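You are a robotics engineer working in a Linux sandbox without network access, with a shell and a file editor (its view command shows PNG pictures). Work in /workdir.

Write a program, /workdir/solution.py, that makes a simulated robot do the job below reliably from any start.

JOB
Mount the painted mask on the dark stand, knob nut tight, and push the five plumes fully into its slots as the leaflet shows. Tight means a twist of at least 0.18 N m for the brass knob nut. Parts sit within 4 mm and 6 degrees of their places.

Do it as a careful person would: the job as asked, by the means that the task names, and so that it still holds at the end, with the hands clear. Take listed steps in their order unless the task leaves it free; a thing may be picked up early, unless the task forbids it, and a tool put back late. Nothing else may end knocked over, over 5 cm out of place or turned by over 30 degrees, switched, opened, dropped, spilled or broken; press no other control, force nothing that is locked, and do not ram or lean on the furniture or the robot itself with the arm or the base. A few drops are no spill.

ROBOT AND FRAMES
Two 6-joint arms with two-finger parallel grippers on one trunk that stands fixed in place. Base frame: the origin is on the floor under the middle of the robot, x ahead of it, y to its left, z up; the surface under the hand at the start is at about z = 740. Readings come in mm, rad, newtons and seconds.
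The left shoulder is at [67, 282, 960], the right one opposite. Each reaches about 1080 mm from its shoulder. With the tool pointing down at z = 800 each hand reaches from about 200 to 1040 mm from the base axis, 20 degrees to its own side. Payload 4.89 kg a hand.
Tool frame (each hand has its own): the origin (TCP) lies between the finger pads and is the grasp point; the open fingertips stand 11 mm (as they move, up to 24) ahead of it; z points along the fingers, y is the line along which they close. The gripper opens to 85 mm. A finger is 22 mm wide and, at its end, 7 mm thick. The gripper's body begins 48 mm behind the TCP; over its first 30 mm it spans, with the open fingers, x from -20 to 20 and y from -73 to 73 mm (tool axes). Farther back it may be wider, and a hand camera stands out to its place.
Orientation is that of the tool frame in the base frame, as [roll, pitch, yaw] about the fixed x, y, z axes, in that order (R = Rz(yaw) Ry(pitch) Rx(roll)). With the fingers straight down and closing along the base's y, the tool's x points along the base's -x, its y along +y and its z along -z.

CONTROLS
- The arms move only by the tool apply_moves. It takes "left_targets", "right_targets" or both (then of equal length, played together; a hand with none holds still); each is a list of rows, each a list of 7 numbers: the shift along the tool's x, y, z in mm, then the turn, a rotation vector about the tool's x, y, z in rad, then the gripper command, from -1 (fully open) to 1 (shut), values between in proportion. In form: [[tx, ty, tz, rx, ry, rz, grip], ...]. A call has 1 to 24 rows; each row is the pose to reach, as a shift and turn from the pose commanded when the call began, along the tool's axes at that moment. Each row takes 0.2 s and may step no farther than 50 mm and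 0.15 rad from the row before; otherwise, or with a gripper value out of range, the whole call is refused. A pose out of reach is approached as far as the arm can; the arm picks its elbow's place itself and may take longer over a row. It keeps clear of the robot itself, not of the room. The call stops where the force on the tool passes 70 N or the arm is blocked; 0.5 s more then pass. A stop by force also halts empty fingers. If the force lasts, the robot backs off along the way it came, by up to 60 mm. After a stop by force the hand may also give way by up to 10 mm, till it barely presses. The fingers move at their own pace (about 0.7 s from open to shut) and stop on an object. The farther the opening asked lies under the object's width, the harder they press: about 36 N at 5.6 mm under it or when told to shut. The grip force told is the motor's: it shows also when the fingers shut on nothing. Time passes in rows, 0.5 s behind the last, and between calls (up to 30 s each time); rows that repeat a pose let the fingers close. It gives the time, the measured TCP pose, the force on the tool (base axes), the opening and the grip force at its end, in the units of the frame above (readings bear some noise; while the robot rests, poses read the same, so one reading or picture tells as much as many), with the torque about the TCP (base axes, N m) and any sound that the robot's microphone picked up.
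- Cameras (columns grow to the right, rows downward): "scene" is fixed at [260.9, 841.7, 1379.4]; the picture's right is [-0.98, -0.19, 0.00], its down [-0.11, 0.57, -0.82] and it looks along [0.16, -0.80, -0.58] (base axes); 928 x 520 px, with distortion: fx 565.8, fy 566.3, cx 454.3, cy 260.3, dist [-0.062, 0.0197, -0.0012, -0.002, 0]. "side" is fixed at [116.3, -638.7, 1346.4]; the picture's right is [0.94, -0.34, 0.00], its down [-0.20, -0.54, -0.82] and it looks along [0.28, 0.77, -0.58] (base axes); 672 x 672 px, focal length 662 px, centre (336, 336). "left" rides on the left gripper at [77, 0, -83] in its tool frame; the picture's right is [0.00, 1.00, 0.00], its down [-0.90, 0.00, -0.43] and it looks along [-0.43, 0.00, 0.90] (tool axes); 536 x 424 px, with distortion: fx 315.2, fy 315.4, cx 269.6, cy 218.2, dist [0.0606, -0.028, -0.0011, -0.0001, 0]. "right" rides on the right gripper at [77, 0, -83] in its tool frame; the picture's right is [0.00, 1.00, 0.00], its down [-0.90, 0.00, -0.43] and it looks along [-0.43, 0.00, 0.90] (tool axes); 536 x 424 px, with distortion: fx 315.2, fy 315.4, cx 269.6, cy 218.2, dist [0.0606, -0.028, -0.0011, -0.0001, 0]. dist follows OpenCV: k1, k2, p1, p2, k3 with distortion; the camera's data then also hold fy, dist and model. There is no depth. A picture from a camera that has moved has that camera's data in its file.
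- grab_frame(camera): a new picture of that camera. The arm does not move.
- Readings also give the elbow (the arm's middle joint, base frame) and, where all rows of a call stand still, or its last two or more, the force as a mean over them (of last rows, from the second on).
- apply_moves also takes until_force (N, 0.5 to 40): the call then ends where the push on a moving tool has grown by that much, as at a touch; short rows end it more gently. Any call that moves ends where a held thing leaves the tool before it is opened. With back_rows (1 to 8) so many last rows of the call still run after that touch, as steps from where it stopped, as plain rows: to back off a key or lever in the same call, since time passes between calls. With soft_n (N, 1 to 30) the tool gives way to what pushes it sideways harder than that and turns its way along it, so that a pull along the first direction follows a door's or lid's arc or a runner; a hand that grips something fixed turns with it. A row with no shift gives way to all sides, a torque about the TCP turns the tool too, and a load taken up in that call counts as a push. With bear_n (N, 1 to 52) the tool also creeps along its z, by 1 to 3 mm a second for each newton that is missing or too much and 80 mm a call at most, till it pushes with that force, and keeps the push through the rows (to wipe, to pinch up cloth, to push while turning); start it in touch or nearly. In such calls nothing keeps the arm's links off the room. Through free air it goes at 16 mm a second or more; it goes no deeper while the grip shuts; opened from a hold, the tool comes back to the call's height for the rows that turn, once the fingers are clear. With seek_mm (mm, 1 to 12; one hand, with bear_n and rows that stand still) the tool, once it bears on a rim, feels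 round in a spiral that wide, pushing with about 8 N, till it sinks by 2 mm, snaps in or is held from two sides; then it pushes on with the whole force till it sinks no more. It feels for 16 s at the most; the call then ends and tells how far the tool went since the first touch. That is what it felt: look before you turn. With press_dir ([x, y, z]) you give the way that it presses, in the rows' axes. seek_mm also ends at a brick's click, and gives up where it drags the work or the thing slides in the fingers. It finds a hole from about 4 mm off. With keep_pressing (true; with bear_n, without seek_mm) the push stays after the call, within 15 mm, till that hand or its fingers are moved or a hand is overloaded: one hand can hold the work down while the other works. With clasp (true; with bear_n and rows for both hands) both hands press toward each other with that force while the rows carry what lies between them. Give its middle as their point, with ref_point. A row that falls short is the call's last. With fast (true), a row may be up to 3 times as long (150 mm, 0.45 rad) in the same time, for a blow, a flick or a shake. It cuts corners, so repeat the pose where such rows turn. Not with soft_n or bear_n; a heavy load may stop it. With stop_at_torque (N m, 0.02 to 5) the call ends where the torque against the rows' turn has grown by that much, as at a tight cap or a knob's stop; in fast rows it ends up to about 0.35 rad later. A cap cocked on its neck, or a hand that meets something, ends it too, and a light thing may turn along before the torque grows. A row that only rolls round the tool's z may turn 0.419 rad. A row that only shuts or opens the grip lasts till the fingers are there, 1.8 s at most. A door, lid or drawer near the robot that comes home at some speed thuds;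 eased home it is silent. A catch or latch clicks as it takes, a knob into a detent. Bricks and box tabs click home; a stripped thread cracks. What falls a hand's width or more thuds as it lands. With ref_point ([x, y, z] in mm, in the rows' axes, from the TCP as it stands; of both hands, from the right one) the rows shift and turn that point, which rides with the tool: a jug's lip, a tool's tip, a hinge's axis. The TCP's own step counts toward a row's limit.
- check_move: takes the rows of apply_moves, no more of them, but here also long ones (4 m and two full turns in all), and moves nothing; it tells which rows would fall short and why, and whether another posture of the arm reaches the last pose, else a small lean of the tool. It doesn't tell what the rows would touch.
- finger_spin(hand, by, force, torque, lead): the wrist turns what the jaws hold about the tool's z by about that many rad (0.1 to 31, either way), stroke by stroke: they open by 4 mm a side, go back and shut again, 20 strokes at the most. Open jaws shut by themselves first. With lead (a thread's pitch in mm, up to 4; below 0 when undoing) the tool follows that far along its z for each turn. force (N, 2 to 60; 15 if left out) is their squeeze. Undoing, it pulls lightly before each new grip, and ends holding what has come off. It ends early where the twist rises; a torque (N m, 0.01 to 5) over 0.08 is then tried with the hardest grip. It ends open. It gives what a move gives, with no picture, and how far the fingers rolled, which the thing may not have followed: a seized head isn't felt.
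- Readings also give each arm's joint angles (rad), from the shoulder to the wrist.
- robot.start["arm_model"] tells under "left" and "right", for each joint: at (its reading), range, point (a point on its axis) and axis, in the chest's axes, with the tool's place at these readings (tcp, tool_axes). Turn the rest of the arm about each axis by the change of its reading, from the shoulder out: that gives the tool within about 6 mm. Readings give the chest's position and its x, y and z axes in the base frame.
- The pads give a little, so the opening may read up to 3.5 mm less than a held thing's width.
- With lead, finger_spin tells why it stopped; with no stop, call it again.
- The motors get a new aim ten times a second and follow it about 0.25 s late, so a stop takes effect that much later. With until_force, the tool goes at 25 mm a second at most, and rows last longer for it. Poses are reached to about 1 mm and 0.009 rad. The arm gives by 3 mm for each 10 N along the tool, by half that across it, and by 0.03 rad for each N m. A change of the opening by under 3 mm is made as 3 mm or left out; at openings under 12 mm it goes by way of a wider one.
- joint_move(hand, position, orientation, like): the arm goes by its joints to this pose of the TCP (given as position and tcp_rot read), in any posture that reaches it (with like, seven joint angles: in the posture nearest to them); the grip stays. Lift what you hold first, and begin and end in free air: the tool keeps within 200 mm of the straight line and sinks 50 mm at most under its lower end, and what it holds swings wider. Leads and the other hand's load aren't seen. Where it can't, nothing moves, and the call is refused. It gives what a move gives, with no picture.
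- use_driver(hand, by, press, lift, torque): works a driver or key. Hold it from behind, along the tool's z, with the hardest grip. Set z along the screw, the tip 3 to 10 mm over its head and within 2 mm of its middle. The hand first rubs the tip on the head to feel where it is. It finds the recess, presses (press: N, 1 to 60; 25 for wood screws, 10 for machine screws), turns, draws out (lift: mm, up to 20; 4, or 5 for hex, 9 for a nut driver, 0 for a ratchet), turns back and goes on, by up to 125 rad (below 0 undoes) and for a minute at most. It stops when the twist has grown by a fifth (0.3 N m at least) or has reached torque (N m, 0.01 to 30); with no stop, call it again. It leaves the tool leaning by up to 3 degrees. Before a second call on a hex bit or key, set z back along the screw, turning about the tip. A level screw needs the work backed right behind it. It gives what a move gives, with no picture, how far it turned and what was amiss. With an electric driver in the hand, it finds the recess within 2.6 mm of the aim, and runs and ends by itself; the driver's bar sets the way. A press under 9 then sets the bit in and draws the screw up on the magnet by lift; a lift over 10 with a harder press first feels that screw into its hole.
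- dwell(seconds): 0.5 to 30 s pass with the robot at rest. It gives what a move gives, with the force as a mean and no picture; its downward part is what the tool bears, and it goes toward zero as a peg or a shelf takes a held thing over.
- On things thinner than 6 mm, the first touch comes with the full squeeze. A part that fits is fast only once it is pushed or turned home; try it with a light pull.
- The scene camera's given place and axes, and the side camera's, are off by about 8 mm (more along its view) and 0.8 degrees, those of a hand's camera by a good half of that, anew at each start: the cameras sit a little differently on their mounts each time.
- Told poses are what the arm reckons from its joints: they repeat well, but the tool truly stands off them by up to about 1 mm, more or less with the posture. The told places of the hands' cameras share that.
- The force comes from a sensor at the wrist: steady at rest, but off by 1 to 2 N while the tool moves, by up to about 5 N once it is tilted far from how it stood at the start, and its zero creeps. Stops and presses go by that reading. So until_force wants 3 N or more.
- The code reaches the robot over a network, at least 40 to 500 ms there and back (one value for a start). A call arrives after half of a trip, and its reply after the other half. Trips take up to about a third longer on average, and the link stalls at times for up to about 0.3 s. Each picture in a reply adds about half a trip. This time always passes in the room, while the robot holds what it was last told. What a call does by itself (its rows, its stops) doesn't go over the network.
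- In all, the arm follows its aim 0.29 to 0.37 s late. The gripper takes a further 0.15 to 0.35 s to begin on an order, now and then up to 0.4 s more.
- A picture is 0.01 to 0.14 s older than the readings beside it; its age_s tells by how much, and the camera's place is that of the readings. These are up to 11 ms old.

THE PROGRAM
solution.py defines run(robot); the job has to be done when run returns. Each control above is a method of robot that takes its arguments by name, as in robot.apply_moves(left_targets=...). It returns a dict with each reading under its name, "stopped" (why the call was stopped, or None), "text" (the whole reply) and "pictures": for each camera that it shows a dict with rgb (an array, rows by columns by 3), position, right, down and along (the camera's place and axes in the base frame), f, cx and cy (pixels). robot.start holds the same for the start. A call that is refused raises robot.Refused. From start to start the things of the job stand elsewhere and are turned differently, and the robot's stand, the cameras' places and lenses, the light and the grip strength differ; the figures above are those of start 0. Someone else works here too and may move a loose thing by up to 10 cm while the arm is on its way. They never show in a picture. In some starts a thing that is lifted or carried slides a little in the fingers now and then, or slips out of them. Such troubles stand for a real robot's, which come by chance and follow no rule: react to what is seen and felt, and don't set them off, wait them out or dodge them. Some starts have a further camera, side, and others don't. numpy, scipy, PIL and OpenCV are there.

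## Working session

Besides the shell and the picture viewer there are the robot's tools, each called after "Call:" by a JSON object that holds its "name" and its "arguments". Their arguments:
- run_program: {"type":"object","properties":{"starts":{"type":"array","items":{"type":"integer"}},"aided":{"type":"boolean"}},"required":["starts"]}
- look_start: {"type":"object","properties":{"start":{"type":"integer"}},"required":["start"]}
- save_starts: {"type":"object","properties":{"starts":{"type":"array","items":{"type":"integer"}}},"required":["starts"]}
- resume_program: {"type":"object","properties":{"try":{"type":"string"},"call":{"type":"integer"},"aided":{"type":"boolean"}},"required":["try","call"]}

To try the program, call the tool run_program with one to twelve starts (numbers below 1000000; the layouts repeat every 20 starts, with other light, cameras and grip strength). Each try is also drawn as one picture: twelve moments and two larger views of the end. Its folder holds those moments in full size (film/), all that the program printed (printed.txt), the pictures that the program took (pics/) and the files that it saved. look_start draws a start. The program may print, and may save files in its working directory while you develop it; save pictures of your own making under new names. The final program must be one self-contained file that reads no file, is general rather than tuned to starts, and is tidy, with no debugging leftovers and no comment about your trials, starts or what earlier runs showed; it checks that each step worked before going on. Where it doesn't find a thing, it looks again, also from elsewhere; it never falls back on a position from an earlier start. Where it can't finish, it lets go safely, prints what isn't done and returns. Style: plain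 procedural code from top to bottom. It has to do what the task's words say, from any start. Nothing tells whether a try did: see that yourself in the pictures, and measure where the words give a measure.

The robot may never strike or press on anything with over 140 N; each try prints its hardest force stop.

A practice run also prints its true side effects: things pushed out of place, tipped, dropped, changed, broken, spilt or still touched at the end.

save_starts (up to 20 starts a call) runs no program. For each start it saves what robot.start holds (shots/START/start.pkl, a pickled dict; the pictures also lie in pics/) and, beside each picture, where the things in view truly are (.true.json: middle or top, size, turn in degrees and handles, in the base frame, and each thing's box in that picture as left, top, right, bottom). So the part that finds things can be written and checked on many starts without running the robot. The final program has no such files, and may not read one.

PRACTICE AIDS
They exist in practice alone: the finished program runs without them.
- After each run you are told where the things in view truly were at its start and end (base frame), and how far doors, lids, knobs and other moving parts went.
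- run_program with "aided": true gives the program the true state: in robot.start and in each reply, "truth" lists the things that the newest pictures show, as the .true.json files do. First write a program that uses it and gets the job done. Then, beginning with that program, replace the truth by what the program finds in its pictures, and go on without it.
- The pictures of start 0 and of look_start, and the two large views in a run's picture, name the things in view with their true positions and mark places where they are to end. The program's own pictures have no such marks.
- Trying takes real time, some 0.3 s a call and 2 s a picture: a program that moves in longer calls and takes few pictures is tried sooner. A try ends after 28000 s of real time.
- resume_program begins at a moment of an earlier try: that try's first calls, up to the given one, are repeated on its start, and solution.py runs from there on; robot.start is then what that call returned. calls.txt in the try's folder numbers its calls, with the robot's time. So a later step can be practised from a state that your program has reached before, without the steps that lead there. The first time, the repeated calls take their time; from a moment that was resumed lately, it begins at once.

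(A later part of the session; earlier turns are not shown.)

```bash
cd /workdir && cat parts/d_meshes.py parts/e_vision.py parts/f_search.py
```

```text
# ---------------------------------------------------------------- how the things look
# Each look is a mesh of painted four-sided faces. Faces painted "mat" or "ground" are a margin
# of what the thing stands on.

def loft(rings, paints):
    """The faces between rings of points, and their paints."""
    beside = np.roll(rings, -1, 1)
    quads = np.stack([rings[:-1], beside[:-1], beside[1:], rings[1:]], 2)
    return quads.reshape(-1, 4, 3), np.broadcast_to(paints, quads.shape[:2]).ravel()


def pile(sections, paints, pose=np.eye(4)):
    """Faces over rectangles given as (z, half x, half y)."""
    rings = np.array([[(a, b, z), (-a, b, z), (-a, -b, z), (a, -b, z)] for z, a, b in sections], float)
    return loft(apply(pose, rings), np.array(paints.split())[:, None])


def lathe(sections, paints, sides=24):
    """Faces over circles given as (z, radius)."""
    angles = np.arange(sides) * 2 * np.pi / sides
    rings = np.array([rows_of(r * np.cos(angles), r * np.sin(angles), z) for z, r in sections])
    return loft(rings, np.array(paints.split())[:, None])


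def slab(one, paints):
    pose, (a, b, c) = one
    return pile([(-c, a, 0), (-c, a, b), (c, a, b), (c, a, 0)], paints, pose)


def shell_faces():
    ends = np.array([0, 5, 10, 17, 24, 32, 42, 52, 61, 70, 79, 87, SHELL_END - 1.2, SHELL_END])
    ends, rings, paints = np.r_[-ends[:0:-1], ends], [], []
    for y in ends:
        low, high = shell_bottom(y), shell_top(y)
        eye = np.interp(abs(y), [17, 61, SHELL_END], [-25, -16, -12])
        wide = np.interp(abs(y), [17, 24, 32, 42, 52, 61], [0, 5.5, 9.3, 10, 7, 0])
        brow = np.interp(abs(y), [0, 10, 17, 70, SHELL_END], [-18, -7, -4, -2.5, 2])
        crown = min(np.interp(abs(y), [0, 17, 24, 52, 61, 87], [-7, 7, 9, 10, 13, 30]), high - 2.3)
        front = [low, low + 2.5, low + 8, eye - wide, eye + wide, brow, crown, high - 2.3, high]
        rings.append([shell_point(y, z, -1.15 if abs(y) < SHELL_END else 1.1) for z in front]
                     + [shell_point(y, z, 1.15) for z in (high, low)])
    for y in abs(ends[1:] + ends[:-1]) / 2:
        paints.append(f"gold purple white any white gold {'pink' if y < 10 else 'purple'} gold gold white gold".split())
    paints[0] = paints[-1] = ["gold"] * 11
    return loft(np.array(rings), np.array(paints))


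def mask_faces():
    socket = [(-23, 6.7, 0), (-23, 6.7, 4.8), (0, 6.7, 4.8), (-3, 4.6, 2.7), (-20, 4.6, 2.7)]
    hub = [(0, 5.3, 5.3), (0, 13, 13), (HUB_HEIGHT, 13, 13), (HUB_HEIGHT, 5.3, 5.3), (0, 5.3, 5.3)]
    return [shell_faces(), pile(hub, "wood"), slab(box((-62, -13), (-11, 11), (0, 7)), "wood")] + [
        pile(socket, "gold gold gold any", slot_frame(angle)) for angle, _ in SLOTS]


def plume_faces(colour):
    vane = [(z, half, 1.3) for z, half in zip(*vane_outline(colour))]
    return [pile([(-TANG, 1.9, 0), (-TANG, 1.9, 1.5), (-17, 3.55, 1.5), (0, 3.55, 1.5)], "wood"),
            pile([(0, 7.1, 0), (0, 7.1, 5.9), (13, 7.1, 5.9), (FERRULE, 5.4, 1.4), (FERRULE, 5.4, 0)], "gold"),
            pile(vane, "gold" if colour == "yellow" else colour)]


def pad_faces(opening, tool=np.eye(4)):
    faces = []
    for side in (0, 180):
        pose = tool @ turn(Z, side) @ shift(0, opening / 2, fingertip(opening))
        outline = [(-37.4, 0), (-37.4, 10.9), (-5, 10.9), (-3.1, 10.6), (-1.5, 9.6), (0, 6.5), (0, 0)]
        for middle, half, paint in ((0.75, 0.65, "black"), (4.05, 2.65, "steel")):
            faces.append(pile([(z, a, half) for z, a in outline], paint, pose @ shift(0, middle, 0)))
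    return faces


def triangles_of(quads):
    triangles = np.concatenate([quads[:, :3], quads[:, [0, 2, 3]]])
    return triangles[length(np.cross(*(triangles[:, 1:] - triangles[:, :1]).swapaxes(0, 1))) > 0.1]


def hidden(eye, points, triangles, slack=0.6):
    """Which points lie more than so far behind one of the triangles, as seen from the eye."""
    corners, rays = triangles - eye, points - eye
    corners = corners[np.linalg.det(corners) < -1e-3]
    rays = (rays - slack * unit(rays)).astype(np.float32)
    a, b, c = np.linalg.inv(corners).transpose(2, 0, 1).astype(np.float32) @ rays.T
    return ((a >= 0) & (b >= 0) & (c >= 0) & (a + b + c > 1)).any(0)


def edge_samples(quads, normals, paints, spacing):
    """Points along the edges of a mesh, each with the edge's direction and its two faces."""
    sides, found = {}, []
    for face, quad in enumerate(quads):
        for a, b in zip(quad, np.roll(quad, -1, 0)):
            sides[tuple(np.r_[a, b].round(3))] = face
    random = np.random.default_rng(0)
    for key, face in sides.items():
        a, b, other = np.array(key[:3]), np.array(key[3:]), sides.get(key[3:] + key[:3], -1)
        if other > face and (normals[face] @ normals[other] < 0.999 or paints[face] != paints[other]):
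            count = int(length(b - a) / spacing + random.random())
            found += [(a + (b - a) * (k + 0.5) / count, unit(b - a), (face, other)) for k in range(count)]
    return [np.array(column) for column in zip(*found)]


def look_of(faces, dots, spacing):
    """A mesh with so many dots on its skin, and samples along its edges."""
    quads, names = [np.concatenate(column) for column in zip(*faces)]
    normals = np.cross(quads[:, 2] - quads[:, 0], quads[:, 3] - quads[:, 1]) / 2
    quads, names, normals = [a[length(normals) > 0.01] for a in (quads, names, normals)]
    palette, paints = np.unique(names, return_inverse=True)
    areas, normals, triangles = length(normals), unit(normals), triangles_of(quads)
    counter = np.arange(dots) + 0.5
    on = np.searchsorted(np.cumsum(areas), counter * areas.sum() / dots)
    u, v = (counter * 0.7549 % 1)[:, None], (counter * 0.5698 % 1)[:, None]
    a, b, c, d = quads[on].swapaxes(0, 1)
    skin = (a + u * (b - a)) * (1 - v) + (d + u * (c - d)) * v
    shown = np.array([np.maximum(normals[on] @ way, 0) * ~hidden(2000 * way, skin, triangles) for way in WAYS])
    points, along, sides = edge_samples(quads, normals, paints, spacing)
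    return {"quads": quads, "paints": paints, "palette": palette.tolist(), "triangles": triangles,
            "skin": skin, "skin paints": paints[on], "skin normals": normals[on], "shown": shown * areas.sum() / dots,
            "edges": points, "along": along, "normals": normals[sides], "edge paints": paints[sides]}


WAYS = np.unique(unit(rows_of(*grid(*[[-1, -0.4, 0, 0.4, 1]] * 3))).round(4), axis=0)
WAYS = WAYS[length(WAYS) > 0.5]
PEG = pile([(STAND_SEAT, 4.9, 0), (STAND_SEAT, 4.9, 4.9), (128, 4.9, 4.9), (131, 3, 3), (131, 3, 0)], "gold")
STUD = lathe([(131, 3), (143, 3), (STUD_TOP, 2.1), (STUD_TOP, 0)], "gold", 16)
LOOK = {
    "peg": look_of([PEG], 1, 0.8),
    "stud": look_of([STUD], 1, 0.8),
    "board": look_of([pile([(-9, 185, 425), (-9, 160, 400), (0, 160, 400), (0, 90, 330)], "wood any mat")], 500, 8),
    "leaflet": look_of([slab(SOLID["leaflet"][0], "white")], 900, 12),
    "holder": look_of([pile([(0, 49, 130), (0, 34, 115), (26, 34, 115), (26, 34, 0)], "mat wood wood")], 350, 4),
    "rest": look_of([pile([(0, 60, 64), (0, 46, 50), (14, 46, 50), (14, 46, 0)], "mat wood wood", shift(-15.5, 0, 0)),
                     lathe([(14, 8.5), (72, 8.5), (REST_SEAT, 12), (REST_SEAT, 0)], "wood", 12),
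                     slab(box((-5, 5), (-5, 5), (REST_SEAT, 101)), "wood")], 350, 3),
    "stand": look_of([lathe([(0, 75), (0, 62), (11.9, 62), (15, 55), (18, 17), (30, 10), (98, 7.5), (108, 13),
                             (STAND_SEAT, 13), (STAND_SEAT, 0)], "ground" + " dark" * 8, 30), PEG, STUD], 400, 1.5),
    "nut": look_of([lathe([(0, 0), (0, 3), (0, 11.7), (2.4, 13.9), (15.2, 13.9), (17.3, 12), (NUT_HEIGHT, 0)],
                          "black" + " gold" * 5)], 400, 1.5),
    "mask": look_of(mask_faces(), 900, 2.5),
    **{colour: look_of(plume_faces(colour), 320, 1.5) for colour in PLUME_LENGTH},
}


# ---------------------------------------------------------------- pictures

MAT_COLOUR = np.array([111.0, 124.0, 126.0])


def view_of(hand, picture):
    """A hand camera's picture without distortion, and how the arms stood for it."""
    lens = np.array([[picture["f"], 0, picture["cx"]], [0, picture.get("fy", picture["f"]), picture["cy"]], Z])
    size = picture["rgb"].shape[1::-1]
    maps = cv2.initUndistortRectifyMap(lens, np.array(picture.get("dist", np.zeros(5))), None, lens, size, cv2.CV_32F)
    image = cv2.remap(np.asarray(picture["rgb"]), *maps, cv2.INTER_CUBIC, borderMode=cv2.BORDER_REPLICATE)
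    camera = state["camera"][hand]
    links = arm_layout(OTHER[hand], joints_now(OTHER[hand])[None])[1][3:]
    return {"hand": hand, "image": image * camera["gain"].astype(np.float32), "lens": lens, "size": np.array(size),
            "pose": tool_pose(hand) @ camera["mount"], "tools": {one: tool_pose(one) for one in HANDS},
            "opening": opening_now(hand),
            "robot": hand_boxes("left") + hand_boxes("right") + [bar(a[0], b[0], X + Y, r, r) for a, b, r in links]}


def project(view, points):
    """Pixels and depths of points in the base frame."""
    local = apply(inverse(view["pose"]), points) @ view["lens"].T
    return local[..., :2] / np.maximum(local[..., 2:], 5), local[..., 2]


def inside(view, pixels, border=0):
    return ((pixels >= border) & (pixels <= view["size"] - 1 - border)).all(-1)


def sample(image, pixels):
    return cv2.remap(image, pixels.astype(np.float32), None, cv2.INTER_LINEAR, borderMode=cv2.BORDER_REPLICATE)


def mat_colour(image):
    """The commonest greyish colour in a picture, and the share of the picture that has it."""
    colours = cv2.resize(image, None, fx=0.2, fy=0.2, interpolation=cv2.INTER_AREA).reshape(-1, 3) + 1
    shades = rows_of(*(colours[:, ::2] / colours[:, 1:2]).T, np.log(colours[:, 1]) / 6)
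    warmth = colours[:, 0] / colours[:, 2]
    greyish = np.flatnonzero((warmth > 0.7) & (warmth < 1.25) & (colours[:, 1] > 60))[::10]
    if not len(greyish):
        return MAT_COLOUR, 0
    alike = cdist(shades[greyish], shades) < 0.03
    alike = alike[np.argmax(alike.sum(1) / warmth[greyish] ** 3)]
    return colours[alike].mean(0), alike.mean()


def ramp(values, zero, one):
    return np.clip((values - zero) / (one - zero), 0, 1)


def likeness(view, paint):
    """How much each pixel looks like a paint, from 0 to 1."""
    if "paints" not in view:
        smooth = cv2.GaussianBlur(view["image"], (0, 0), 0.7)
        hue, rich, light = cv2.split(cv2.cvtColor(smooth, cv2.COLOR_RGB2HSV))
        hue = (hue + 130) % 360 - 130
        warm = ramp(hue, 18, 26) * ramp(hue, 75, 62)
        golden = ramp(rich + 0.02 * np.minimum(hue - 38, 8), 0.44, 0.58)
        mat = ramp(hue, 80, 130) * ramp(hue, 225, 210) * ramp(rich, 0.02, 0.06)
        wood = warm * (1 - golden) * ramp(rich, 0.12, 0.22) * ramp(light, 40, 70)
        paints = {
            "mat": mat, "wood": wood, "ground": np.maximum(mat, wood), "gold": warm * golden,
            "pink": ramp(hue, -65, -50) * ramp(hue, 12, -2) * ramp(rich, 0.18, 0.28) * ramp(light, 45, 70),
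            "purple": ramp(hue, -122, -110) * ramp(hue, -50, -70) * ramp(rich, 0.12, 0.24),
            "dark": ramp(hue, -125, -95) * ramp(hue, 34, 26) * ramp(light * (1 + 1.5 * rich), 165, 135),
            "white": ramp(rich, 0.32, 0.2) * ramp(light, 35, 60) * (1 - mat * ramp(rich, 0.04, 0.08)),
            "black": ramp(light, 80, 55), "steel": ramp(light, 45, 75) * ramp(rich, 0.3, 0.2),
            "any": np.full_like(mat, 0.5),
        }
        view["paints"] = {name: (255 * share).astype(np.uint8) for name, share in paints.items()}
    return view["paints"][paint] * np.float32(1 / 255)


# ---------------------------------------------------------------- fitting a mesh to edges

def drawn_edges(view, look, pose, covers):
    """The edge samples that should show in a view, and which of their two faces do."""
    eye = spot(inverse(pose) @ view["pose"])
    facing = (look["normals"] * unit(eye - look["edges"])[:, None]).sum(-1) > 0.03
    sharp = (look["normals"].prod(1).sum(-1) < 0.85) | (np.ptp(look["edge paints"], axis=1) > 0)
    pixels, depth = project(view, apply(pose, look["edges"]))
    chosen = np.flatnonzero(facing.any(1) & (sharp | ~facing.all(1)) & inside(view, pixels, 4) & (depth > 30))
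    chosen = chosen[~hidden(eye, look["edges"][chosen], look["triangles"])]
    chosen = chosen[~hidden(spot(view["pose"]), apply(pose, look["edges"][chosen]), covers, 4)]
    return chosen, facing[chosen]


def edge_profiles(view, look, pose, covers, offsets):
    """For each edge sample that shows: the edges found across it, and how it moves with the pose."""
    chosen, facing = drawn_edges(view, look, pose, covers)
    if not len(chosen):
        return np.zeros((0, len(offsets))), np.zeros((0, 6)), np.zeros(0), chosen
    points = look["edges"][chosen]
    pixels, depth = project(view, apply(pose, points))
    along = project(view, apply(pose, points + look["along"][chosen]))[0] - pixels
    across = unit(along)[:, ::-1] * [1, -1]
    moved = project(view, apply(pose @ nudge(np.eye(6) / 1000), points))[0] - pixels
    slopes = 1000 * (moved * across).sum(-1).T
    lines = pixels[:, None] + offsets[:, None] * across[:, None]
    image = np.log(cv2.GaussianBlur(view["image"], (0, 0), 0.5) + 80)
    step = sum(way * sample(image, lines + (0.6 * way * across + k * unit(along))[:, None])
               for way in (1, -1) for k in (-1.2, 0, 1.2))
    step = (length(step) / 3).astype(np.float32)
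    found = step / (step + 0.06) * (step / (cv2.dilate(step, np.ones((1, 5))) + 1e-6)) ** 3
    paints = np.array([sample(likeness(view, paint), lines) for paint in look["palette"]])
    for side, way in enumerate((3, -3)):
        own = paints[look["edge paints"][chosen, side], np.arange(len(chosen))]
        fits = (0.25 + 0.75 * np.roll(own, -way, 1)) * (1 - 0.4 * np.roll(own, way, 1))
        found *= np.where(facing[:, side, None], fits, 1) ** (1 / facing.sum(1, keepdims=True))
    return found, slopes, length(along) * np.sqrt(depth / 150) / 2, chosen


def best_shift(found, slopes, weights, offsets, spread):
    """Searches widely for the change of pose that puts most edge samples on edges."""
    random = state["random"]
    some = random.permutation(len(found))[:500]
    found, slopes, weights = found[some], slopes[some], weights[some] * weights.sum() / weights[some].sum()
    pool = random.normal(0, 1.3 * spread, (1500, 6))
    pool[0] = 0
    for width in (3, 2.4, 1.8, 1.4, 1, 0.8, 0.6, 0.6):
        wide = cv2.GaussianBlur(found, (31, 1), 2 * width) * 2 * width
        columns = np.clip(2 * (pool @ slopes.T - offsets[0]) + 0.5, 0, len(offsets) - 1).astype(int)
        score = wide[np.arange(len(wide)), columns] @ weights - ((pool / spread) ** 2).sum(1) / 2
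        best = pool[np.argsort(-score)[:int(25 * width)]]
        stiffness = 2 * slopes.T @ slopes / len(slopes) / width ** 2 + np.diag(4 / spread ** 2)
        jitter = random.normal(size=(800, 6)) @ np.linalg.inv(np.linalg.cholesky(stiffness))
        pool = np.concatenate([best, random.choice(best, 800) + jitter * random.random((800, 1))])
    return best[0]


def fit_edges(sights, pose, spread, reach=12):
    """Moves a pose, by about its spread, till the mesh lies on the edges in the views.

    Sights are (view, look, covering triangles). Gives the pose and how well the edges fit.
    """
    spread, start = np.array(spread, float), pose
    for span in (reach, reach / 2, 3):
        offsets = np.arange(-span - 2, span + 2.1, 0.5, dtype=np.float32)
        parts = [edge_profiles(view, look, pose, covers, offsets) for view, look, covers in sights]
        found, slopes, weights, _ = [np.concatenate(column) for column in zip(*parts)]
        if len(found) < 12:
            return start, 0.0
        found[:, :3] = found[:, -3:] = 0
        so_far = as_six(inverse(start) @ pose)
        six = best_shift(found, slopes, weights, offsets, spread * span / reach) if span > 3 else np.zeros(6)
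        for _ in range(8):
            misses = offsets - (slopes @ six)[:, None].astype(np.float32)
            near = found * np.exp(-np.minimum(misses ** 2 / 1.5, 40))
            pull = near.sum(1) + 1e-9
            trust = 0.5 * weights * pull ** 2 / (pull ** 2 + 0.2)
            wanted = 1.3 * (near * misses).sum(1) / pull
            six = six + np.linalg.solve(slopes.T * trust @ slopes + np.diag(spread ** -2),
                                        slopes.T @ (trust * wanted) - (so_far + six) / spread ** 2)
        pose = pose @ nudge(six)
    return pose, near.max(1) @ weights / weights.sum()


def best_fit(sights, starts, spread, reach):
    return max((fit_edges(sights, start, spread, reach) for start in starts), key=lambda one: one[1])


def fit_mount(views):
    """Where a hand camera truly sits, from how it sees the finger pads."""
    sights = [(dict(view, pose=np.eye(4)), look_of(pad_faces(view["opening"], inverse(CAMERA_MOUNT)), 1, 0.8),
               np.zeros((0, 3, 3))) for view in views]
    starts = shift(*grid([-3, 3], [-6, 0, 6], [-14, -7, 0, 7, 14]))
    error, fit = best_fit(sights, starts, [3, 3, 5, 0.005, 0.005, 0.005], 36)
    return CAMERA_MOUNT @ inverse(error), fit


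def sights_of(name, views):
    """The views of a thing, each with its look and the triangles that may cover it."""
    look = LOOK[kind_of(name)]
    if holder_of(name) and kind_of(name) in PLUME_LENGTH:
        squashed = 1 - 0.1 * abs(state["in hand"][holder_of(name)][1, :3])
        look = dict(look, **{key: look[key] * squashed for key in ("triangles", "skin", "edges")})
    others = [apply(pose, LOOK[kind_of(other)]["triangles"]) for other, pose in things.items()
              if other not in (name, "board")]
    return [(view, look, np.concatenate(others + [triangles_of(box_quads(view["robot"]))])) for view in views]


# ---------------------------------------------------------------- searching by colour

KEY_PAINT = {"board": "mat", "leaflet": "white", "stand": "dark", "holder": "wood", "rest": "wood",
             "mask": "gold", "nut": "gold", "yellow": "gold", "pink": "pink", "purple": "purple"}
UPRIGHT = ("board", "leaflet", "stand", "holder", "rest")


def painted(view, polygons, grow):
    """The pixels that polygons in the base frame cover, and so many more round them."""
    canvas = np.zeros(view["size"][::-1], np.uint8)
    pixels, depth = project(view, polygons)
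    for corners in pixels[(depth.max(1) > 25) & (depth.min(1) > -20)]:
        cv2.fillConvexPoly(canvas, cv2.convexHull(corners.round().astype(np.int32)), 1)
    return cv2.dilate(canvas, None, iterations=grow)


def box_quads(boxes):
    return np.concatenate([slab(one, "any")[0] for one in boxes])


def evidence(view, name):
    """For each paint of a thing: from -1 to 1, how much a pixel speaks for it and for nothing else."""
    explained = np.zeros(view["size"][::-1], np.float32)
    unseen = painted(view, box_quads(view["robot"]), 3)
    for other, pose in things.items():
        look = LOOK[kind_of(other)]
        if other == name:
            continue
        if other == "leaflet":
            unseen |= painted(view, apply(pose, look["quads"]), 5)
        elif other == "board":
            beyond = 1 - painted(view, box_quads(thing_boxes([other])), 0)
            for paint in ("wood", "dark") + ("white",) * (name != "leaflet"):
                explained += beyond * likeness(view, paint)
        else:
            for k, paint in enumerate(look["palette"]):
                if paint not in ("mat", "ground", "any"):
                    explained += painted(view, apply(pose, look["quads"][look["paints"] == k]), 2) * likeness(view, paint)
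    explained = np.minimum(explained, 1)
    maps = np.array([2 * likeness(view, paint) - 1 for paint in LOOK[kind_of(name)]["palette"]])
    return (maps * (1 - explained) - 0.25 * explained) * (1 - unseen)


def colour_score(view, maps, look, poses, stride):
    """For each pose: the evidence summed over the area that the thing would show, and that area."""
    local = (inverse(view["pose"]) @ poses).astype(np.float32)
    middles = apply(local, look["skin"].mean(0)[None])[:, 0]
    shown = look["shown"][:, ::stride][(-np.einsum("nij,ni->nj", local[:, :3, :3], middles) @ WAYS.T).argmax(1)]
    dots = rows_of(*look["skin"][::stride].T, 1).astype(np.float32)
    u, v, depth = ((view["lens"].astype(np.float32) @ local[:, :3]) @ dots.T).swapaxes(0, 1)
    depth = np.maximum(depth, 20)
    u, v = (u / depth + 0.5).astype(np.int32), (v / depth + 0.5).astype(np.int32)
    width, height = view["size"].tolist()
    shown = shown * ((u > 0) & (v > 0) & (u < width) & (v < height)) * stride
    found = maps.take((look["skin paints"][::stride] * height + v) * width + u, mode="clip")
    zoom = np.minimum(view["range"] ** 2 * length(middles) / np.maximum(middles[:, 2], 40) ** 3, 2.5)
    return np.array([(found * shown).sum(1), shown.sum(1)]) * zoom


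def rest_on(look, poses, low, high):
    """Lifts or lowers poses till the thing's lowest point lies between two heights."""
    lowest = (poses[:, 2, :3] @ look["skin"][::3].T).min(1) + poses[:, 2, 3]
    return shift(0, 0, np.clip(lowest, low, high) - lowest) @ poses


def ways_to_lie(kind, count):
    """Random poses over the origin, in the ways that such a thing can stand or lie."""
    random = state["random"]
    spun = turn(Z, random.uniform(-1, 1, count) * (30 if kind in ("board", "leaflet", "rest") else 180))
    if kind in UPRIGHT:
        return shift(0, 0, TABLE_Z if kind == "leaflet" else BOARD_Z) @ spun
    poses = frame([0, 0, 0], Rotation.random(count, random).as_matrix())
    if kind in PLUME_LENGTH:
        odd = random.random((2, count)) < 0.35
        poses = turn(X, 93 + odd[0] * random.normal(-10, 25, count)) @ turn(Z, odd[1] * random.uniform(0, 180, count))
    elif kind == "nut":
        poses[::2] = np.eye(4)
    floor = BOARD_Z + random.choice([-9, 0, 0, 0, 12, 26], count)
    poses = rest_on(LOOK[kind], poses, floor, floor)
    if kind == "mask":
        poses[::8], poses[1::8] = shift(0, 0, BOARD_Z + REST_SEAT), shift(0, 0, BOARD_Z + STAND_SEAT)
    return spun @ poses


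def guesses(view, maps, kind, count):
    """Poses that put the thing's key paint where a view shows that paint."""
    look, random = LOOK[kind], state["random"]
    key = look["palette"].index(KEY_PAINT[kind])
    found = np.argwhere(maps[key] > 0.4)[:, ::-1]
    if len(found) < 25:
        return np.zeros((0, 4, 4))
    pixels = middles = random.choice(found, 400)
    for _ in range(2):
        near = cdist(middles, pixels) < 2 * length(look["skin"].std(0)) * view["lens"][0, 0] / view["range"]
        middles = near @ pixels / np.maximum(near.sum(1, keepdims=True), 1)
    picks = random.integers(400, size=count)
    pixels = middles[picks] + (pixels - middles)[picks] * random.random((count, 1)) ** 3
    rays = rotate(view["pose"], rows_of(*pixels.T, 1) @ np.linalg.inv(view["lens"]).T)
    poses, dots = ways_to_lie(kind, count), look["skin paints"] == key
    anchors = look["shown"][:, dots] @ look["skin"][dots] / (look["shown"][:, dots].sum(1, keepdims=True) + 1e-9)
    anchors = anchors[(-np.einsum("nij,ni->nj", poses[:, :3, :3], rays) @ WAYS.T).argmax(1)]
    reach = apply(poses, anchors[:, None])[:, 0] - spot(view["pose"])
    poses = frame(rays * reach[:, 2:] / rays[:, 2:] - reach) @ poses
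    return poses[rays[:, 2] < -0.3]


def in_work_area(kind, poses):
    if kind == "board":
        return np.ones(len(poses), bool)
    x, y, _ = spot(inverse(things["board"]) @ poses).T
    if kind == "leaflet":
        return (x > 120) & (x < 450) & (abs(y) < 400)
    return (abs(x) < 330) & (abs(y) < 800)


def likely_poses(name):
    """Where a thing was last seen, and where it belongs on the mask."""
    poses = [state["last seen"][name]] if name in state["last seen"] else []
    homes = [slot_frame(angle) for angle, colour in SLOTS if colour == kind_of(name)]
    if "mask" in things and state["joined"]:
        poses += [things["mask"] @ home for home in ([NUT_SEAT] if name == "nut" else homes)]
    return np.reshape(poses, (-1, 4, 4))


def search(name, views, near=None):
    """The pose that best explains the colours in the views, its score and the area that it shows.

    Looks everywhere, or only near a pose.
    """
    kind, random = kind_of(name), state["random"]
    look = LOOK[kind]
    middle, sizes = frame(look["skin"].mean(0)), look["skin"].var(0)
    steps = np.r_[1, 1, 1, (sizes.sum() - sizes) ** -0.5] * ([1, 1, 0, 0, 0, 1] if kind in UPRIGHT else 1)
    views = [dict(view, range=view["pose"][2, 3] - BOARD_Z if near is None
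                  else length(spot(view["pose"] - near @ middle))) for view in views if likeness(view, "any").size]
    maps = [evidence(view, name) for view in views]
    if near is None:
        count = (24000 if kind == "mask" else 6000) // len(views)
        pool = np.concatenate([guesses(view, one, kind, count) for view, one in zip(views, maps)])
        pool = np.concatenate([pool[in_work_area(kind, pool)], likely_poses(name)])
    else:
        pool = near @ nudge(random.normal(0, [9, 9, 9, 0.15, 0.15, 0.9], (600, 6)) * np.linspace(0, 1, 600)[:, None])
    if not len(pool):
        return None, 0.0, 0.0
    coarse = np.clip(np.sqrt(sizes.sum()) / 10, 3.5, 20)
    for blur, count, stride in ((1, 32, 3), (0.5, 14, 2), (0.25, 6, 1), (0.12, 2, 1)):
        soft = [np.array([cv2.GaussianBlur(np.maximum(one, (1 - 0.6 * blur) * one), (0, 0),
                                           0.7 * blur * coarse * view["lens"][0, 0] / view["range"])
                          for one in stack]) for view, stack in zip(views, maps)]

        def judge(poses):
            return sum(colour_score(view, stack, look, poses, stride) for view, stack in zip(views, soft))

        if kind in PLUME_LENGTH and blur == 0.5:
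            pool = np.concatenate([pool, pool @ middle @ turn(Y, 180) @ inverse(middle)])
        scores = np.concatenate([judge(part)[0] for part in np.array_split(pool, len(pool) // 1000 + 1)])
        pool, kept = pool[np.argsort(-scores)], []
        while len(pool) and len(kept) < count:
            kept.append(pool[0])
            apart = length(apply(pool - pool[0], look["skin"][::40])).mean(1)
            pool = pool[apart > 2.5 * blur * coarse]
        pool = np.array(kept)
        for size in np.geomspace(1.6, 0.5, 6) * blur * coarse:
            moves = middle @ nudge(random.normal(0, size, (24, 6)) * steps * np.linspace(0, 1, 24)[:, None] ** 0.5)
            tries = (pool[:, None] @ moves @ inverse(middle)).reshape(-1, 4, 4)
            if kind not in UPRIGHT:
                tries = rest_on(look, tries, TABLE_Z - 1, BOARD_Z + 150)
            pool = tries[judge(tries)[0].reshape(-1, 24).argmax(1) + 24 * np.arange(len(pool))]
    scores, areas = judge(pool)
    return pool[scores.argmax()], scores.max(), areas[scores.argmax()]
```

```bash
cd /workdir && cat parts/g_looking.py parts/i_steps.py
```

```text
# ---------------------------------------------------------------- looking for the things

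FIXTURES = ("board", "leaflet", "stand", "holder", "mask", "rest")
PLUMES = ("purple plume", "pink plume 1", "pink plume 2", "yellow plume 1", "yellow plume 2")
LEAST_SCORE = {"board": 0.35, "leaflet": 0.1, "stand": 0.4, "holder": 0.3, "mask": 0.15, "rest": 0.2,
               "nut": 0.35, **dict.fromkeys(PLUME_LENGTH, 0.15)}
GOOD_FIT = {"stand": 0.25, "mask": 0.23, "nut": 0.3, **dict.fromkeys(PLUME_LENGTH, 0.36)}
FOCUS = {"stand": ([0, 0, 120], 105, 36), "mask": ([-30, 0, 15], 165, 27), "nut": ([0, 0, 10], 160, 27),
         **dict.fromkeys(PLUME_LENGTH, ([0, 0, 35], 180, 27))}


def look(hand):
    """Takes a picture. The camera's told place also tells where the tool has settled."""
    picture = state["robot"].grab_frame(camera=hand)["pictures"][hand]
    told, mounts = pointing(picture["position"], picture["along"], picture["right"]), state["camera"][hand]["told"]
    mounts.append(as_six(inverse(tool_pose(hand) @ CAMERA_MOUNT) @ told))
    state["aim"][hand] = state["tool"][hand] = told @ inverse(CAMERA_MOUNT @ nudge(np.mean(mounts, 0)))
    if state["held"][hand]:
        things[state["held"][hand]] = tool_pose(hand) @ state["in hand"][hand]
    return view_of(hand, picture)


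def presence(name, views, slack=2.5):
    """The share of a thing's paints that show within so many mm of their places; near 1 if few are in view."""
    pose, found = things[name], [np.ones(int(5 * slack))]
    for view, look, covers in sights_of(name, views):
        points = apply(pose, look["skin"])
        pixels, depth = project(view, points)
        facing = (rotate(pose, look["skin normals"]) * unit(spot(view["pose"]) - points)).sum(1)
        shown = np.flatnonzero(inside(view, pixels, 3) & (depth > 30) & (facing > 0.12))
        shown = shown[~hidden(spot(view["pose"]), points[shown], apply(pose, look["triangles"]))]
        covered = hidden(spot(view["pose"]), points[shown], covers)
        shown = shown[~covered]
        found.append(np.ones(covered.sum() // 4))
        for k, paint in enumerate(look["palette"]):
            dots = shown[look["skin paints"][shown] == k]
            if len(dots) and paint not in ("mat", "ground", "any"):
                grow = 1 + int(slack * view["lens"][0, 0] / depth[dots].mean() / 1.5)
                found.append(sample(cv2.dilate(likeness(view, paint), None, iterations=grow), pixels[None, dots])[0])
    return np.concatenate(found).mean()


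def least_presence(name):
    return 0.55 if name in FIXTURES else 0.7


def expect(name, views, slack=2.5):
    """Makes sure that each view shows a thing where it is thought to be."""
    if min(presence(name, [view], slack) for view in views) < least_presence(name):
        if holder_of(name):
            raise Trouble(f"the {name} does not lie in the fingers as it should")
        lose(name, "is not where it was")


def look_at(hand, target, distance, lean, earlier=(), subjects=(), lowest=0):
    """Pictures a point from about so far and so slanted, with a free sight, and unlike the earlier views."""
    bearings, leans = np.radians(grid(np.arange(0, 360, 20) + state["random"].uniform(0, 20),
                                      np.unique(np.clip(lean + np.array([-36, -24, -12, 0, 12]), 3, 80))))
    ways = rows_of(np.sin(leans) * np.cos(bearings), np.sin(leans) * np.sin(bearings), -np.cos(leans))
    cost = abs(np.degrees(leans) - lean) / 30
    for view in earlier:
        apart = np.degrees(np.arccos(np.clip(ways @ unit(target - spot(view["pose"])), -1, 1)))
        cost += 4 * ramp(apart, 15 + lean, 0)
    covers = thing_boxes(name for name in things if name not in ("board", *subjects))
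    covers += hand_boxes(OTHER[hand], *out_of_the_way(OTHER[hand]))
    rays = pointing(target, -ways, X + Y)
    beam = rows_of(0, 0, np.arange(16, 200, 6), 0)
    cost += 3 * ramp(gap(rays, beam, covers), 8, -3)
    way, far, roll = grid(range(len(ways)), [1, 1.2, 1.45, 1.8], range(0, 360, 45))
    way, roll = way.astype(int), np.radians(roll)
    sideways = rows_of(-np.sin(bearings), np.cos(bearings), 0)[way]
    right = np.cos(roll)[:, None] * sideways + np.sin(roll)[:, None] * np.cross(ways[way], sideways)
    goals = pointing(target - distance * far[:, None] * ways[way], ways[way], right) @ inverse(CAMERA_MOUNT)
    cost = cost[way] + 2 * far + 0.4 * awkwardness(hand, goals)
    high = goals[:, 2, 3] > lowest
    if not travel_to_any(hand, goals[high], cost[high], 18, (85, 30)):
        raise Trouble(f"the {hand} arm finds no place to look from")
    set_opening(hand, 85)
    view = look(hand)
    for name in FIXTURES[2:]:
        if name in things and name not in subjects and not holder_of(name):
            expect(name, [view], 5)
    return view


def nearest_free_hand(point):
    free = [hand for hand in HANDS if is_idle(hand)]
    return max(free, key=lambda hand: SIDE[hand] * point[1])


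def calibrate(hand):
    """Sets a camera's white balance by the mat and its place by the finger pads. Gives a view."""
    camera = state["camera"][hand]
    for x in (480, 380, 600, 700):
        travel(hand, pointing([x, 50 + 170 * SIDE[hand], SAFE_Z + 111], -Z, Y) @ inverse(CAMERA_MOUNT))
        colour, share = mat_colour(look(hand)["image"])
        if share > 0.04:
            camera["gain"] = camera["gain"] * MAT_COLOUR / colour
            views = []
            for opening in (18, 50, 85):
                set_opening(hand, opening)
                views.append(look(hand))
            mount, fit = fit_mount(views)
            if fit > 0.33:
                camera["mount"] = mount
                return dict(views[-1], pose=tool_pose(hand) @ mount)
    raise Trouble(f"the {hand} camera does not show the work mat and the fingers")


def overview(targets, count, lean):
    """So many views of each target, from high up."""
    views = []
    for hand in HANDS:
        if state["held"][hand]:
            park(hand)
    for target in targets:
        own = []
        for _ in range(count):
            own.append(look_at(nearest_free_hand(target), target, 465, lean, own, FIXTURES, SAFE_Z - 10))
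        views += own
    return views


def loose_things():
    return [name for name in PLUMES + ("nut",) if name in things and name not in state["joined"] and not holder_of(name)]


def find(*wanted):
    """Looks for the things that are missing: first where they were, then all over the table."""
    random = state["random"]
    for attempt in range(5):
        missing = [name for name in FIXTURES + wanted if name not in things]
        if not missing:
            return
        if attempt == 4:
            raise Trouble(f"the {missing[0]} is nowhere to be seen")
        if "board" in missing:
            names, views = ["board"], [calibrate(hand) for hand in HANDS]
        elif attempt == 0 and state["setbacks"] < 2 and all(name in state["last seen"] for name in missing):
            names, views = missing, overview([np.r_[spot(state["last seen"][missing[0]])[:2], BOARD_Z]], 3, 15)
        else:
            places = rows_of(0, [-420, -200, 20, 260], 0) + random.normal(0, 30 * (attempt > 1), (4, 3)) * (X + Y)
            names, views = FIXTURES + PLUMES + ("nut",), overview(apply(things["board"], places), 2, max(12 * attempt, 15))
        moved = [name for name in (*FIXTURES[2:], *loose_things())
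                 if name in things and not holder_of(name) and presence(name, views, 5) < least_presence(name)]
        for name in moved:
            if name in things:
                forget(name)
        for name in names if set(moved) <= set(names) else []:
            if name == "board" or name not in (*things, *state["joined"]):
                pose, score, area = search(name, views)
                if score > LEAST_SCORE[kind_of(name)] * area:
                    locate(name, pose)


def refine(name, views, spread, starts=None, reach=12, part=None):
    """Fits a thing, or a part of it, to the edges in the views, from the best of some first guesses."""
    sights = [(view, LOOK.get(part, look), covers) for view, look, covers in sights_of(name, views)]
    pose, fit = best_fit(sights, [things[name]] if starts is None else starts, spread, reach)
    locate(name, pose)
    return fit


def measure(name, views):
    """Finds the exact pose of a thing that lies or stands near where it is thought to be."""
    pose, kind = things[name], kind_of(name)
    if kind == "stand" and name in state["joined"]:
        identify("mask", views)
        return refine(name, views, [0.5, 0.5, 0.3, 0.0002, 0.0002, 0.001], reach=5, part="stud")
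    if kind == "stand":
        refine(name, views, [3, 3, 1, 0.003, 0.003, 0.001], reach=14)
        starts = things[name] @ turn(Z, np.arange(-2, 3) * 18)
        return refine(name, views, [0.3, 0.3, 0.3, 0.0002, 0.0002, 0.2], starts, 5, "peg")
    if kind == "mask":
        return refine(name, views, [3, 3, 3, 0.04, 0.04, 0.04], reach=14)
    searched = search(name, views, pose)[0]
    if kind == "nut":
        middle = shift(0, 0, NUT_HEIGHT / 2)
        ways = np.concatenate([turn(X, np.array([0, 180])), turn(Z, np.arange(8) * 45) @ turn(X, 90)])
        starts = frame(spot(searched @ middle)) @ ways @ inverse(middle)
        return refine(name, views, [2, 2, 2, 0.15, 0.15, 0.01], starts, 8)
    return refine(name, views, [3, 3, 3, 0.05, 0.05, 0.15], [pose, searched], 10)


def identify(name, views):
    """Measures a thing, and makes sure that the views bear the result out."""
    fit = measure(name, views)
    expect(name, views)
    if fit < GOOD_FIT[kind_of(name)] * (1 - state["setbacks"] / 24):
        lose(name, "does not look as it should")


def close_views(hand, name, count):
    point, distance, lean = FOCUS[kind_of(name)]
    target = spot(things[name] @ frame(point))
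    views = [look_at(hand, target, 240, 20, [], [name])]
    while len(views) < count:
        expect(name, views, 12)
        views.append(look_at(hand, target, distance, lean, views, [name]))
    return views


def inspect(name, hand=None):
    """Looks closely at a thing from several sides and measures it. Gives the views."""
    find(name)
    small = name not in FIXTURES
    views = close_views(hand or nearest_free_hand(spot(things[name])), name, 2 if small else 3)
    identify(name, views)
    return views


# ---------------------------------------------------------------- putting a held thing in its place

def offset(name, goal):
    """Where a thing is, as seen from its goal."""
    return spot(inverse(goal) @ things[name])


def carry_to(name, pose, force):
    """Moves a held thing straight to a pose. Tells whether it met that much force."""
    hand = holder_of(name)
    return slide(hand, pose @ inverse(state["in hand"][hand]), force)


def side_views(hand, target, subjects):
    first = look_at(hand, target, 150, 62, [], subjects)
    return [first, look_at(hand, target, 150, 62, [first], subjects)]


def line_up(name, base, homes, height):
    """Brings a thing so high over one of its homes on the base, as the other hand's camera sees both."""
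    hand = fetch(name, things[base] @ homes)
    tools = things[base] @ homes @ inverse(state["in hand"][hand])
    costs = reach_costs(hand, tools, np.full(len(tools), opening_now(hand)), 0, ignore=[name])
    if not np.isfinite(costs.min()):
        raise Trouble(f"the {hand} hand cannot bring the {name} to its place")
    home = homes[costs.argmin()]
    over = things[base] @ home @ shift(0, 0, height)
    travel(hand, over @ shift(0, 0, height + 15) @ inverse(state["in hand"][hand]))
    view = look(hand)
    expect(base, [view], 5)
    if presence(name, [view], 5) < 0.75:
        measure_load(name, side_views(OTHER[hand], spot(things[name]), [name]))
    if carry_to(name, over, 6):
        rise_by(hand, 40)
        raise Trouble(f"the {name} met something over its place")
    views = side_views(OTHER[hand], spot(over @ shift(0, 0, -12)), [name, base, "mask"])
    identify(base, views)
    measure_load(name, views)
    state["aim"][hand] = tool_pose(hand)
    carry_to(name, things[base] @ home @ shift(0, 0, height - 4), 6)
    return hand, things[base] @ home


def press(name, goal, force, turns, **options):
    """Pushes a held thing along its goal's axis with a force, while it goes through small turns."""
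    hand = holder_of(name)
    aim = state["aim"][hand] = tool_pose(hand)
    pivot = frame(spot(things[name]), goal[:3, :3])
    along = rotate(inverse(aim), -goal[:3, 2])
    play(hand, pivot @ turns @ inverse(pivot) @ aim, bear_n=force, press_dir=along.tolist(), **options)


def pull_out(name, goal, height, why):
    carry_to(name, frame(height * goal[:3, 2]) @ things[name], 40)
    raise Trouble(f"the {name} {why}")


def join(name, place):
    state["joined"][name] = place
    locate("mask", things["mask"])


def nearest_to(name, poses):
    return poses[angle_between(poses, things[name]).argmin()]


def confirm(name, home, views):
    """Measures that a part sits at its home on the mask, and only then counts it as joined."""
    goal = things["mask"] @ home
    state["joined"].pop(name, None)
    if name == "nut":
        refine(name, views, [0.5, 0.5, 2.5, 0.02, 0.02, 0.001], goal @ shift(0, 0, [0, 4]))
    else:
        refine(name, views, [1, 1, 3, 0.03, 0.03, 0.03], goal @ shift(0, 0, [0, 8, 16]))
    expect(name, views)
    if length(offset(name, goal)) > 2.5 or tilt(inverse(goal) @ things[name]) > 5:
        raise Trouble(f"the {name} is not home")
    join(name, home)


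def views_of_mask(hand, name):
    """Two views of a part on the mask, with the mask measured in them."""
    views = side_views(hand, spot(things[name] @ shift(0, 0, 5)), [name, "mask"])
    identify("mask", views)
    return views


# ---------------------------------------------------------------- the steps of the leaflet

STUD_FOOT = shift(0, 0, STAND_SEAT) @ NUT_SEAT
TIGHT, FIRM = 0.2, 0.3
ON_THREAD = 7.0


def mask_seats():
    """The four ways that the mask fits the stand's square peg."""
    return things["stand"] @ shift(0, 0, STAND_SEAT) @ turn(Z, np.arange(4) * 90)


def mask_is_seated():
    seat = nearest_to("mask", mask_seats())
    return length(offset("mask", seat)) < 3.5 and tilt(things["mask"]) < 6


def mount_mask():
    if holder_of("mask") or length(spot(things["mask"] - mask_seats()[0])) > 12:
        if not holder_of("mask"):
            inspect("stand")
        lower_mask_on_peg()
    inspect("mask")
    if not mask_is_seated():
        rise_by(grasp("mask", dict.fromkeys(HANDS, 0)), 60)
        raise Trouble("the mask does not sit on the stand")
    join("stand", shift(0, 0, -STAND_SEAT))


def slots_in_reach(seat):
    """Whether the hands could put the outer plumes into a mask on this seat."""
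    as_they_are = dict(things)
    things.update({name: seat @ slot_frame(angle) for name, (angle, _) in zip(PLUMES, SLOTS)})
    costs = [np.min(list(placing_costs(name, things[name][None])[1].values())) for name in PLUMES[-2:]]
    things.clear()
    things.update(as_they_are)
    return np.isfinite(costs).all()


def best_seat():
    """The seat on which the mask faces the front best, of those that leave its slots well in reach."""
    seats = sorted(mask_seats(), key=lambda seat: angle_between(seat, things["board"]))
    return next((seat for seat in seats if all(map(slots_in_reach, seat @ turn(Z, np.array([5, -5]))))), seats[0])


def lower_mask_on_peg():
    hand, seat = line_up("mask", "stand", inverse(things["stand"]) @ best_seat()[None], 44)
    for degrees in (4, 8, 0):
        carry_to("mask", seat @ shift(0, 0, -6), 10)
        if offset("mask", seat)[2] < 2.5:
            break
        if not degrees:
            pull_out("mask", seat, 60, "does not go down the peg")
        press("mask", seat, 12, turn(Z, degrees * np.sin(np.linspace(0, 2 * np.pi, 20))))
    let_go(hand, 48)
    back_off(hand)


def set_nut_on_stud():
    hand, seat = line_up("nut", "stand", STUD_FOOT @ turn(Z, np.arange(4) * 90), 24)
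    carry_to("nut", seat, 6)
    if offset("nut", seat)[2] > ON_THREAD:
        press("nut", seat, 8, STILL, seek_mm=3)
    if offset("nut", seat)[2] > ON_THREAD:
        pull_out("nut", seat, 30, "does not go onto the stud")
    let_go(hand, 46)
    back_off(hand)


def over_nut(height):
    """Tool poses along the stud, with the fingertips beside a nut that stands so high on it."""
    return (things["stand"] @ STUD_FOOT @ shift(0, 0, max(height, 2) + 2 + fingertip(NUT_WIDTH))
            @ TOOL_DOWN @ turn(Z, np.arange(0, 360, 30)))


def spin_nut(hand, height):
    """Turns the nut down its thread till it is firm, or as firm as the fingers can get it. Tells whether it is tight."""
    torque = FIRM
    for _ in range(9):
        if slide(hand, frame(spot(over_nut(height)[0]), state["aim"][hand][:3, :3])):
            return False
        reply = state["robot"].finger_spin(hand=hand, by=30, force=15, torque=torque, lead=1)
        note(reply)
        state["opening"][hand], state["aim"][hand] = opening_now(hand), tool_pose(hand)
        why = reply["stopped"] or ""
        twist = re.search(r"about ([\d.]+) N m", why)
        if "rose to the torque" in why or twist and float(twist[1]) >= TIGHT:
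            return True
        if "on nothing" in why:
            return False
        if reply["fingers rolled"] < 1.2 * reply["strokes"]:
            torque = max(torque - 0.035, TIGHT)
        height -= reply["fingers rolled"] / (2 * np.pi)
    return False


def screw_nut_on():
    find("nut")
    if holder_of("nut") or length(offset("nut", things["stand"] @ STUD_FOOT)) > 15:
        set_nut_on_stud()
    views = views_of_mask(nearest_free_hand(spot(things["nut"])), "nut")
    refine("nut", views, [2, 2, 3, 0.05, 0.05, 0.001], things["stand"] @ STUD_FOOT @ shift(0, 0, [0, 5, 12]))
    expect("nut", views)
    height = offset("nut", things["stand"] @ STUD_FOOT)[2]
    if height > ON_THREAD + 1:
        rise_by(grasp("nut", dict.fromkeys(HANDS, 0)), 40)
        raise Trouble("the nut does not sit on the stud")
    tools = over_nut(height)
    costs = {hand: reach_costs(hand, tools, np.full(len(tools), 46), 0) for hand in HANDS}
    hand = min(HANDS, key=lambda hand: costs[hand].min())
    travel(hand, tools[costs[hand].argmin()] @ shift(0, 0, -HOVER))
    set_opening(hand, 46)
    steady(OTHER[hand], [tool_pose(hand), *tools[::2]], -Z, 34, 32)
    tight = spin_nut(hand, height)
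    set_opening(hand, 46)
    back_off(hand)
    stop_pressing()
    if not tight:
        raise Trouble("the nut does not get tight")
    things["nut"] = things["mask"] @ NUT_SEAT
    confirm("nut", NUT_SEAT, views_of_mask(hand, "nut"))


def push_plume_in(angle, colour):
    homes = slot_frame(angle) @ turn(Z, np.array([0, 180]))
    loose = [name for name in PLUMES if kind_of(name) == colour and name not in state["joined"]]
    find(*loose)
    slot = things["mask"] @ homes[0]
    started = [name for name in loose if length(offset(name, slot)) < TANG]
    name = min(started or loose, key=lambda name: (not holder_of(name), -slot[1, 2] * things[name][1, 3]))
    if started and not holder_of(name):
        hand = grasp(name, placing_costs(name, things["mask"] @ homes)[1])
        home = nearest_to(name, things["mask"] @ homes)
    else:
        hand, home = line_up(name, "mask", homes, TANG + 12)
    steady(OTHER[hand], [tool_pose(hand), home @ inverse(state["in hand"][hand])], -home[:3, 2], 52, 20)
    if not carry_to(name, home @ shift(0, 0, -7), 8):
        pull_out(name, home, 50, "missed its slot")
    if offset(name, home)[2] > TANG - 4:
        press(name, home, 12, STILL, seek_mm=3)
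    for force in (18, 30, 44):
        if offset(name, home)[2] < TANG - 2:
            press(name, home, force, STILL)
        if offset(name, home)[2] < 1:
            break
    else:
        pull_out(name, home, 40, "does not go into its slot")
    let_go(hand, 26)
    back_off(hand)
    stop_pressing()
    things[name] = home
    confirm(name, inverse(things["mask"]) @ home, views_of_mask(hand, name))


def check_whole():
    """Looks the finished mask over once more. A part that is not home counts as still to do."""
    middle = spot(things["mask"] @ shift(-30, 0, 40))
    hand, views = nearest_free_hand(middle), []
    for _ in range(3):
        views.append(look_at(hand, middle, 210, 55, views, ["mask", *state["joined"]]))
    identify("mask", views)
    for name in ("nut", *PLUMES):
        confirm(name, state["joined"][name], views)
    state["checked"] = True


def still_to_do():
    """The steps that are not done yet, in the leaflet's order: each in words, and how to do it."""
    steps = [("mount the mask", "stand" in state["joined"], mount_mask),
             ("tighten the nut", "nut" in state["joined"], screw_nut_on)]
    for angle, colour in SLOTS:
        filled = any(length(spot(joint - slot_frame(angle))) < 1 for joint in state["joined"].values())
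        steps.append((f"push a {colour} plume into the slot at {angle} degrees", filled, push_plume_in, angle, colour))
    steps.append(("check the whole", state["checked"], check_whole))
    return [(words, *how) for words, done, *how in steps if not done]


def succeeds(action, *details):
    try:
        action(*details)
        return True
    except (Trouble, state["robot"].Refused) as trouble:
        print(f"Trouble: {trouble}.")
        return False


def clear_hands(emptied):
    """Draws the idle hands away from the work; if they are to be emptied, the others too."""
    succeeds(stop_pressing)
    for hand in sorted(HANDS, key=is_idle, reverse=True):
        if emptied and state["held"][hand]:
            succeeds(set_down, hand)
        if is_idle(hand) and not succeeds(park, hand):
            succeeds(rise_by, hand, 60)


def run(robot):
    wake_up(robot)
    for _ in range(45):
        if not still_to_do() or state["setbacks"] > 7:
            break
        if succeeds(find) and succeeds(*still_to_do()[0][1:]):
            state["setbacks"] = 0
        else:
            state["setbacks"] += 1
            clear_hands(emptied=state["setbacks"] % 3 == 0)
    for _ in range(2):
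        clear_hands(emptied=True)
    for words, *_ in still_to_do():
        print(f"Not done: {words}.")
```

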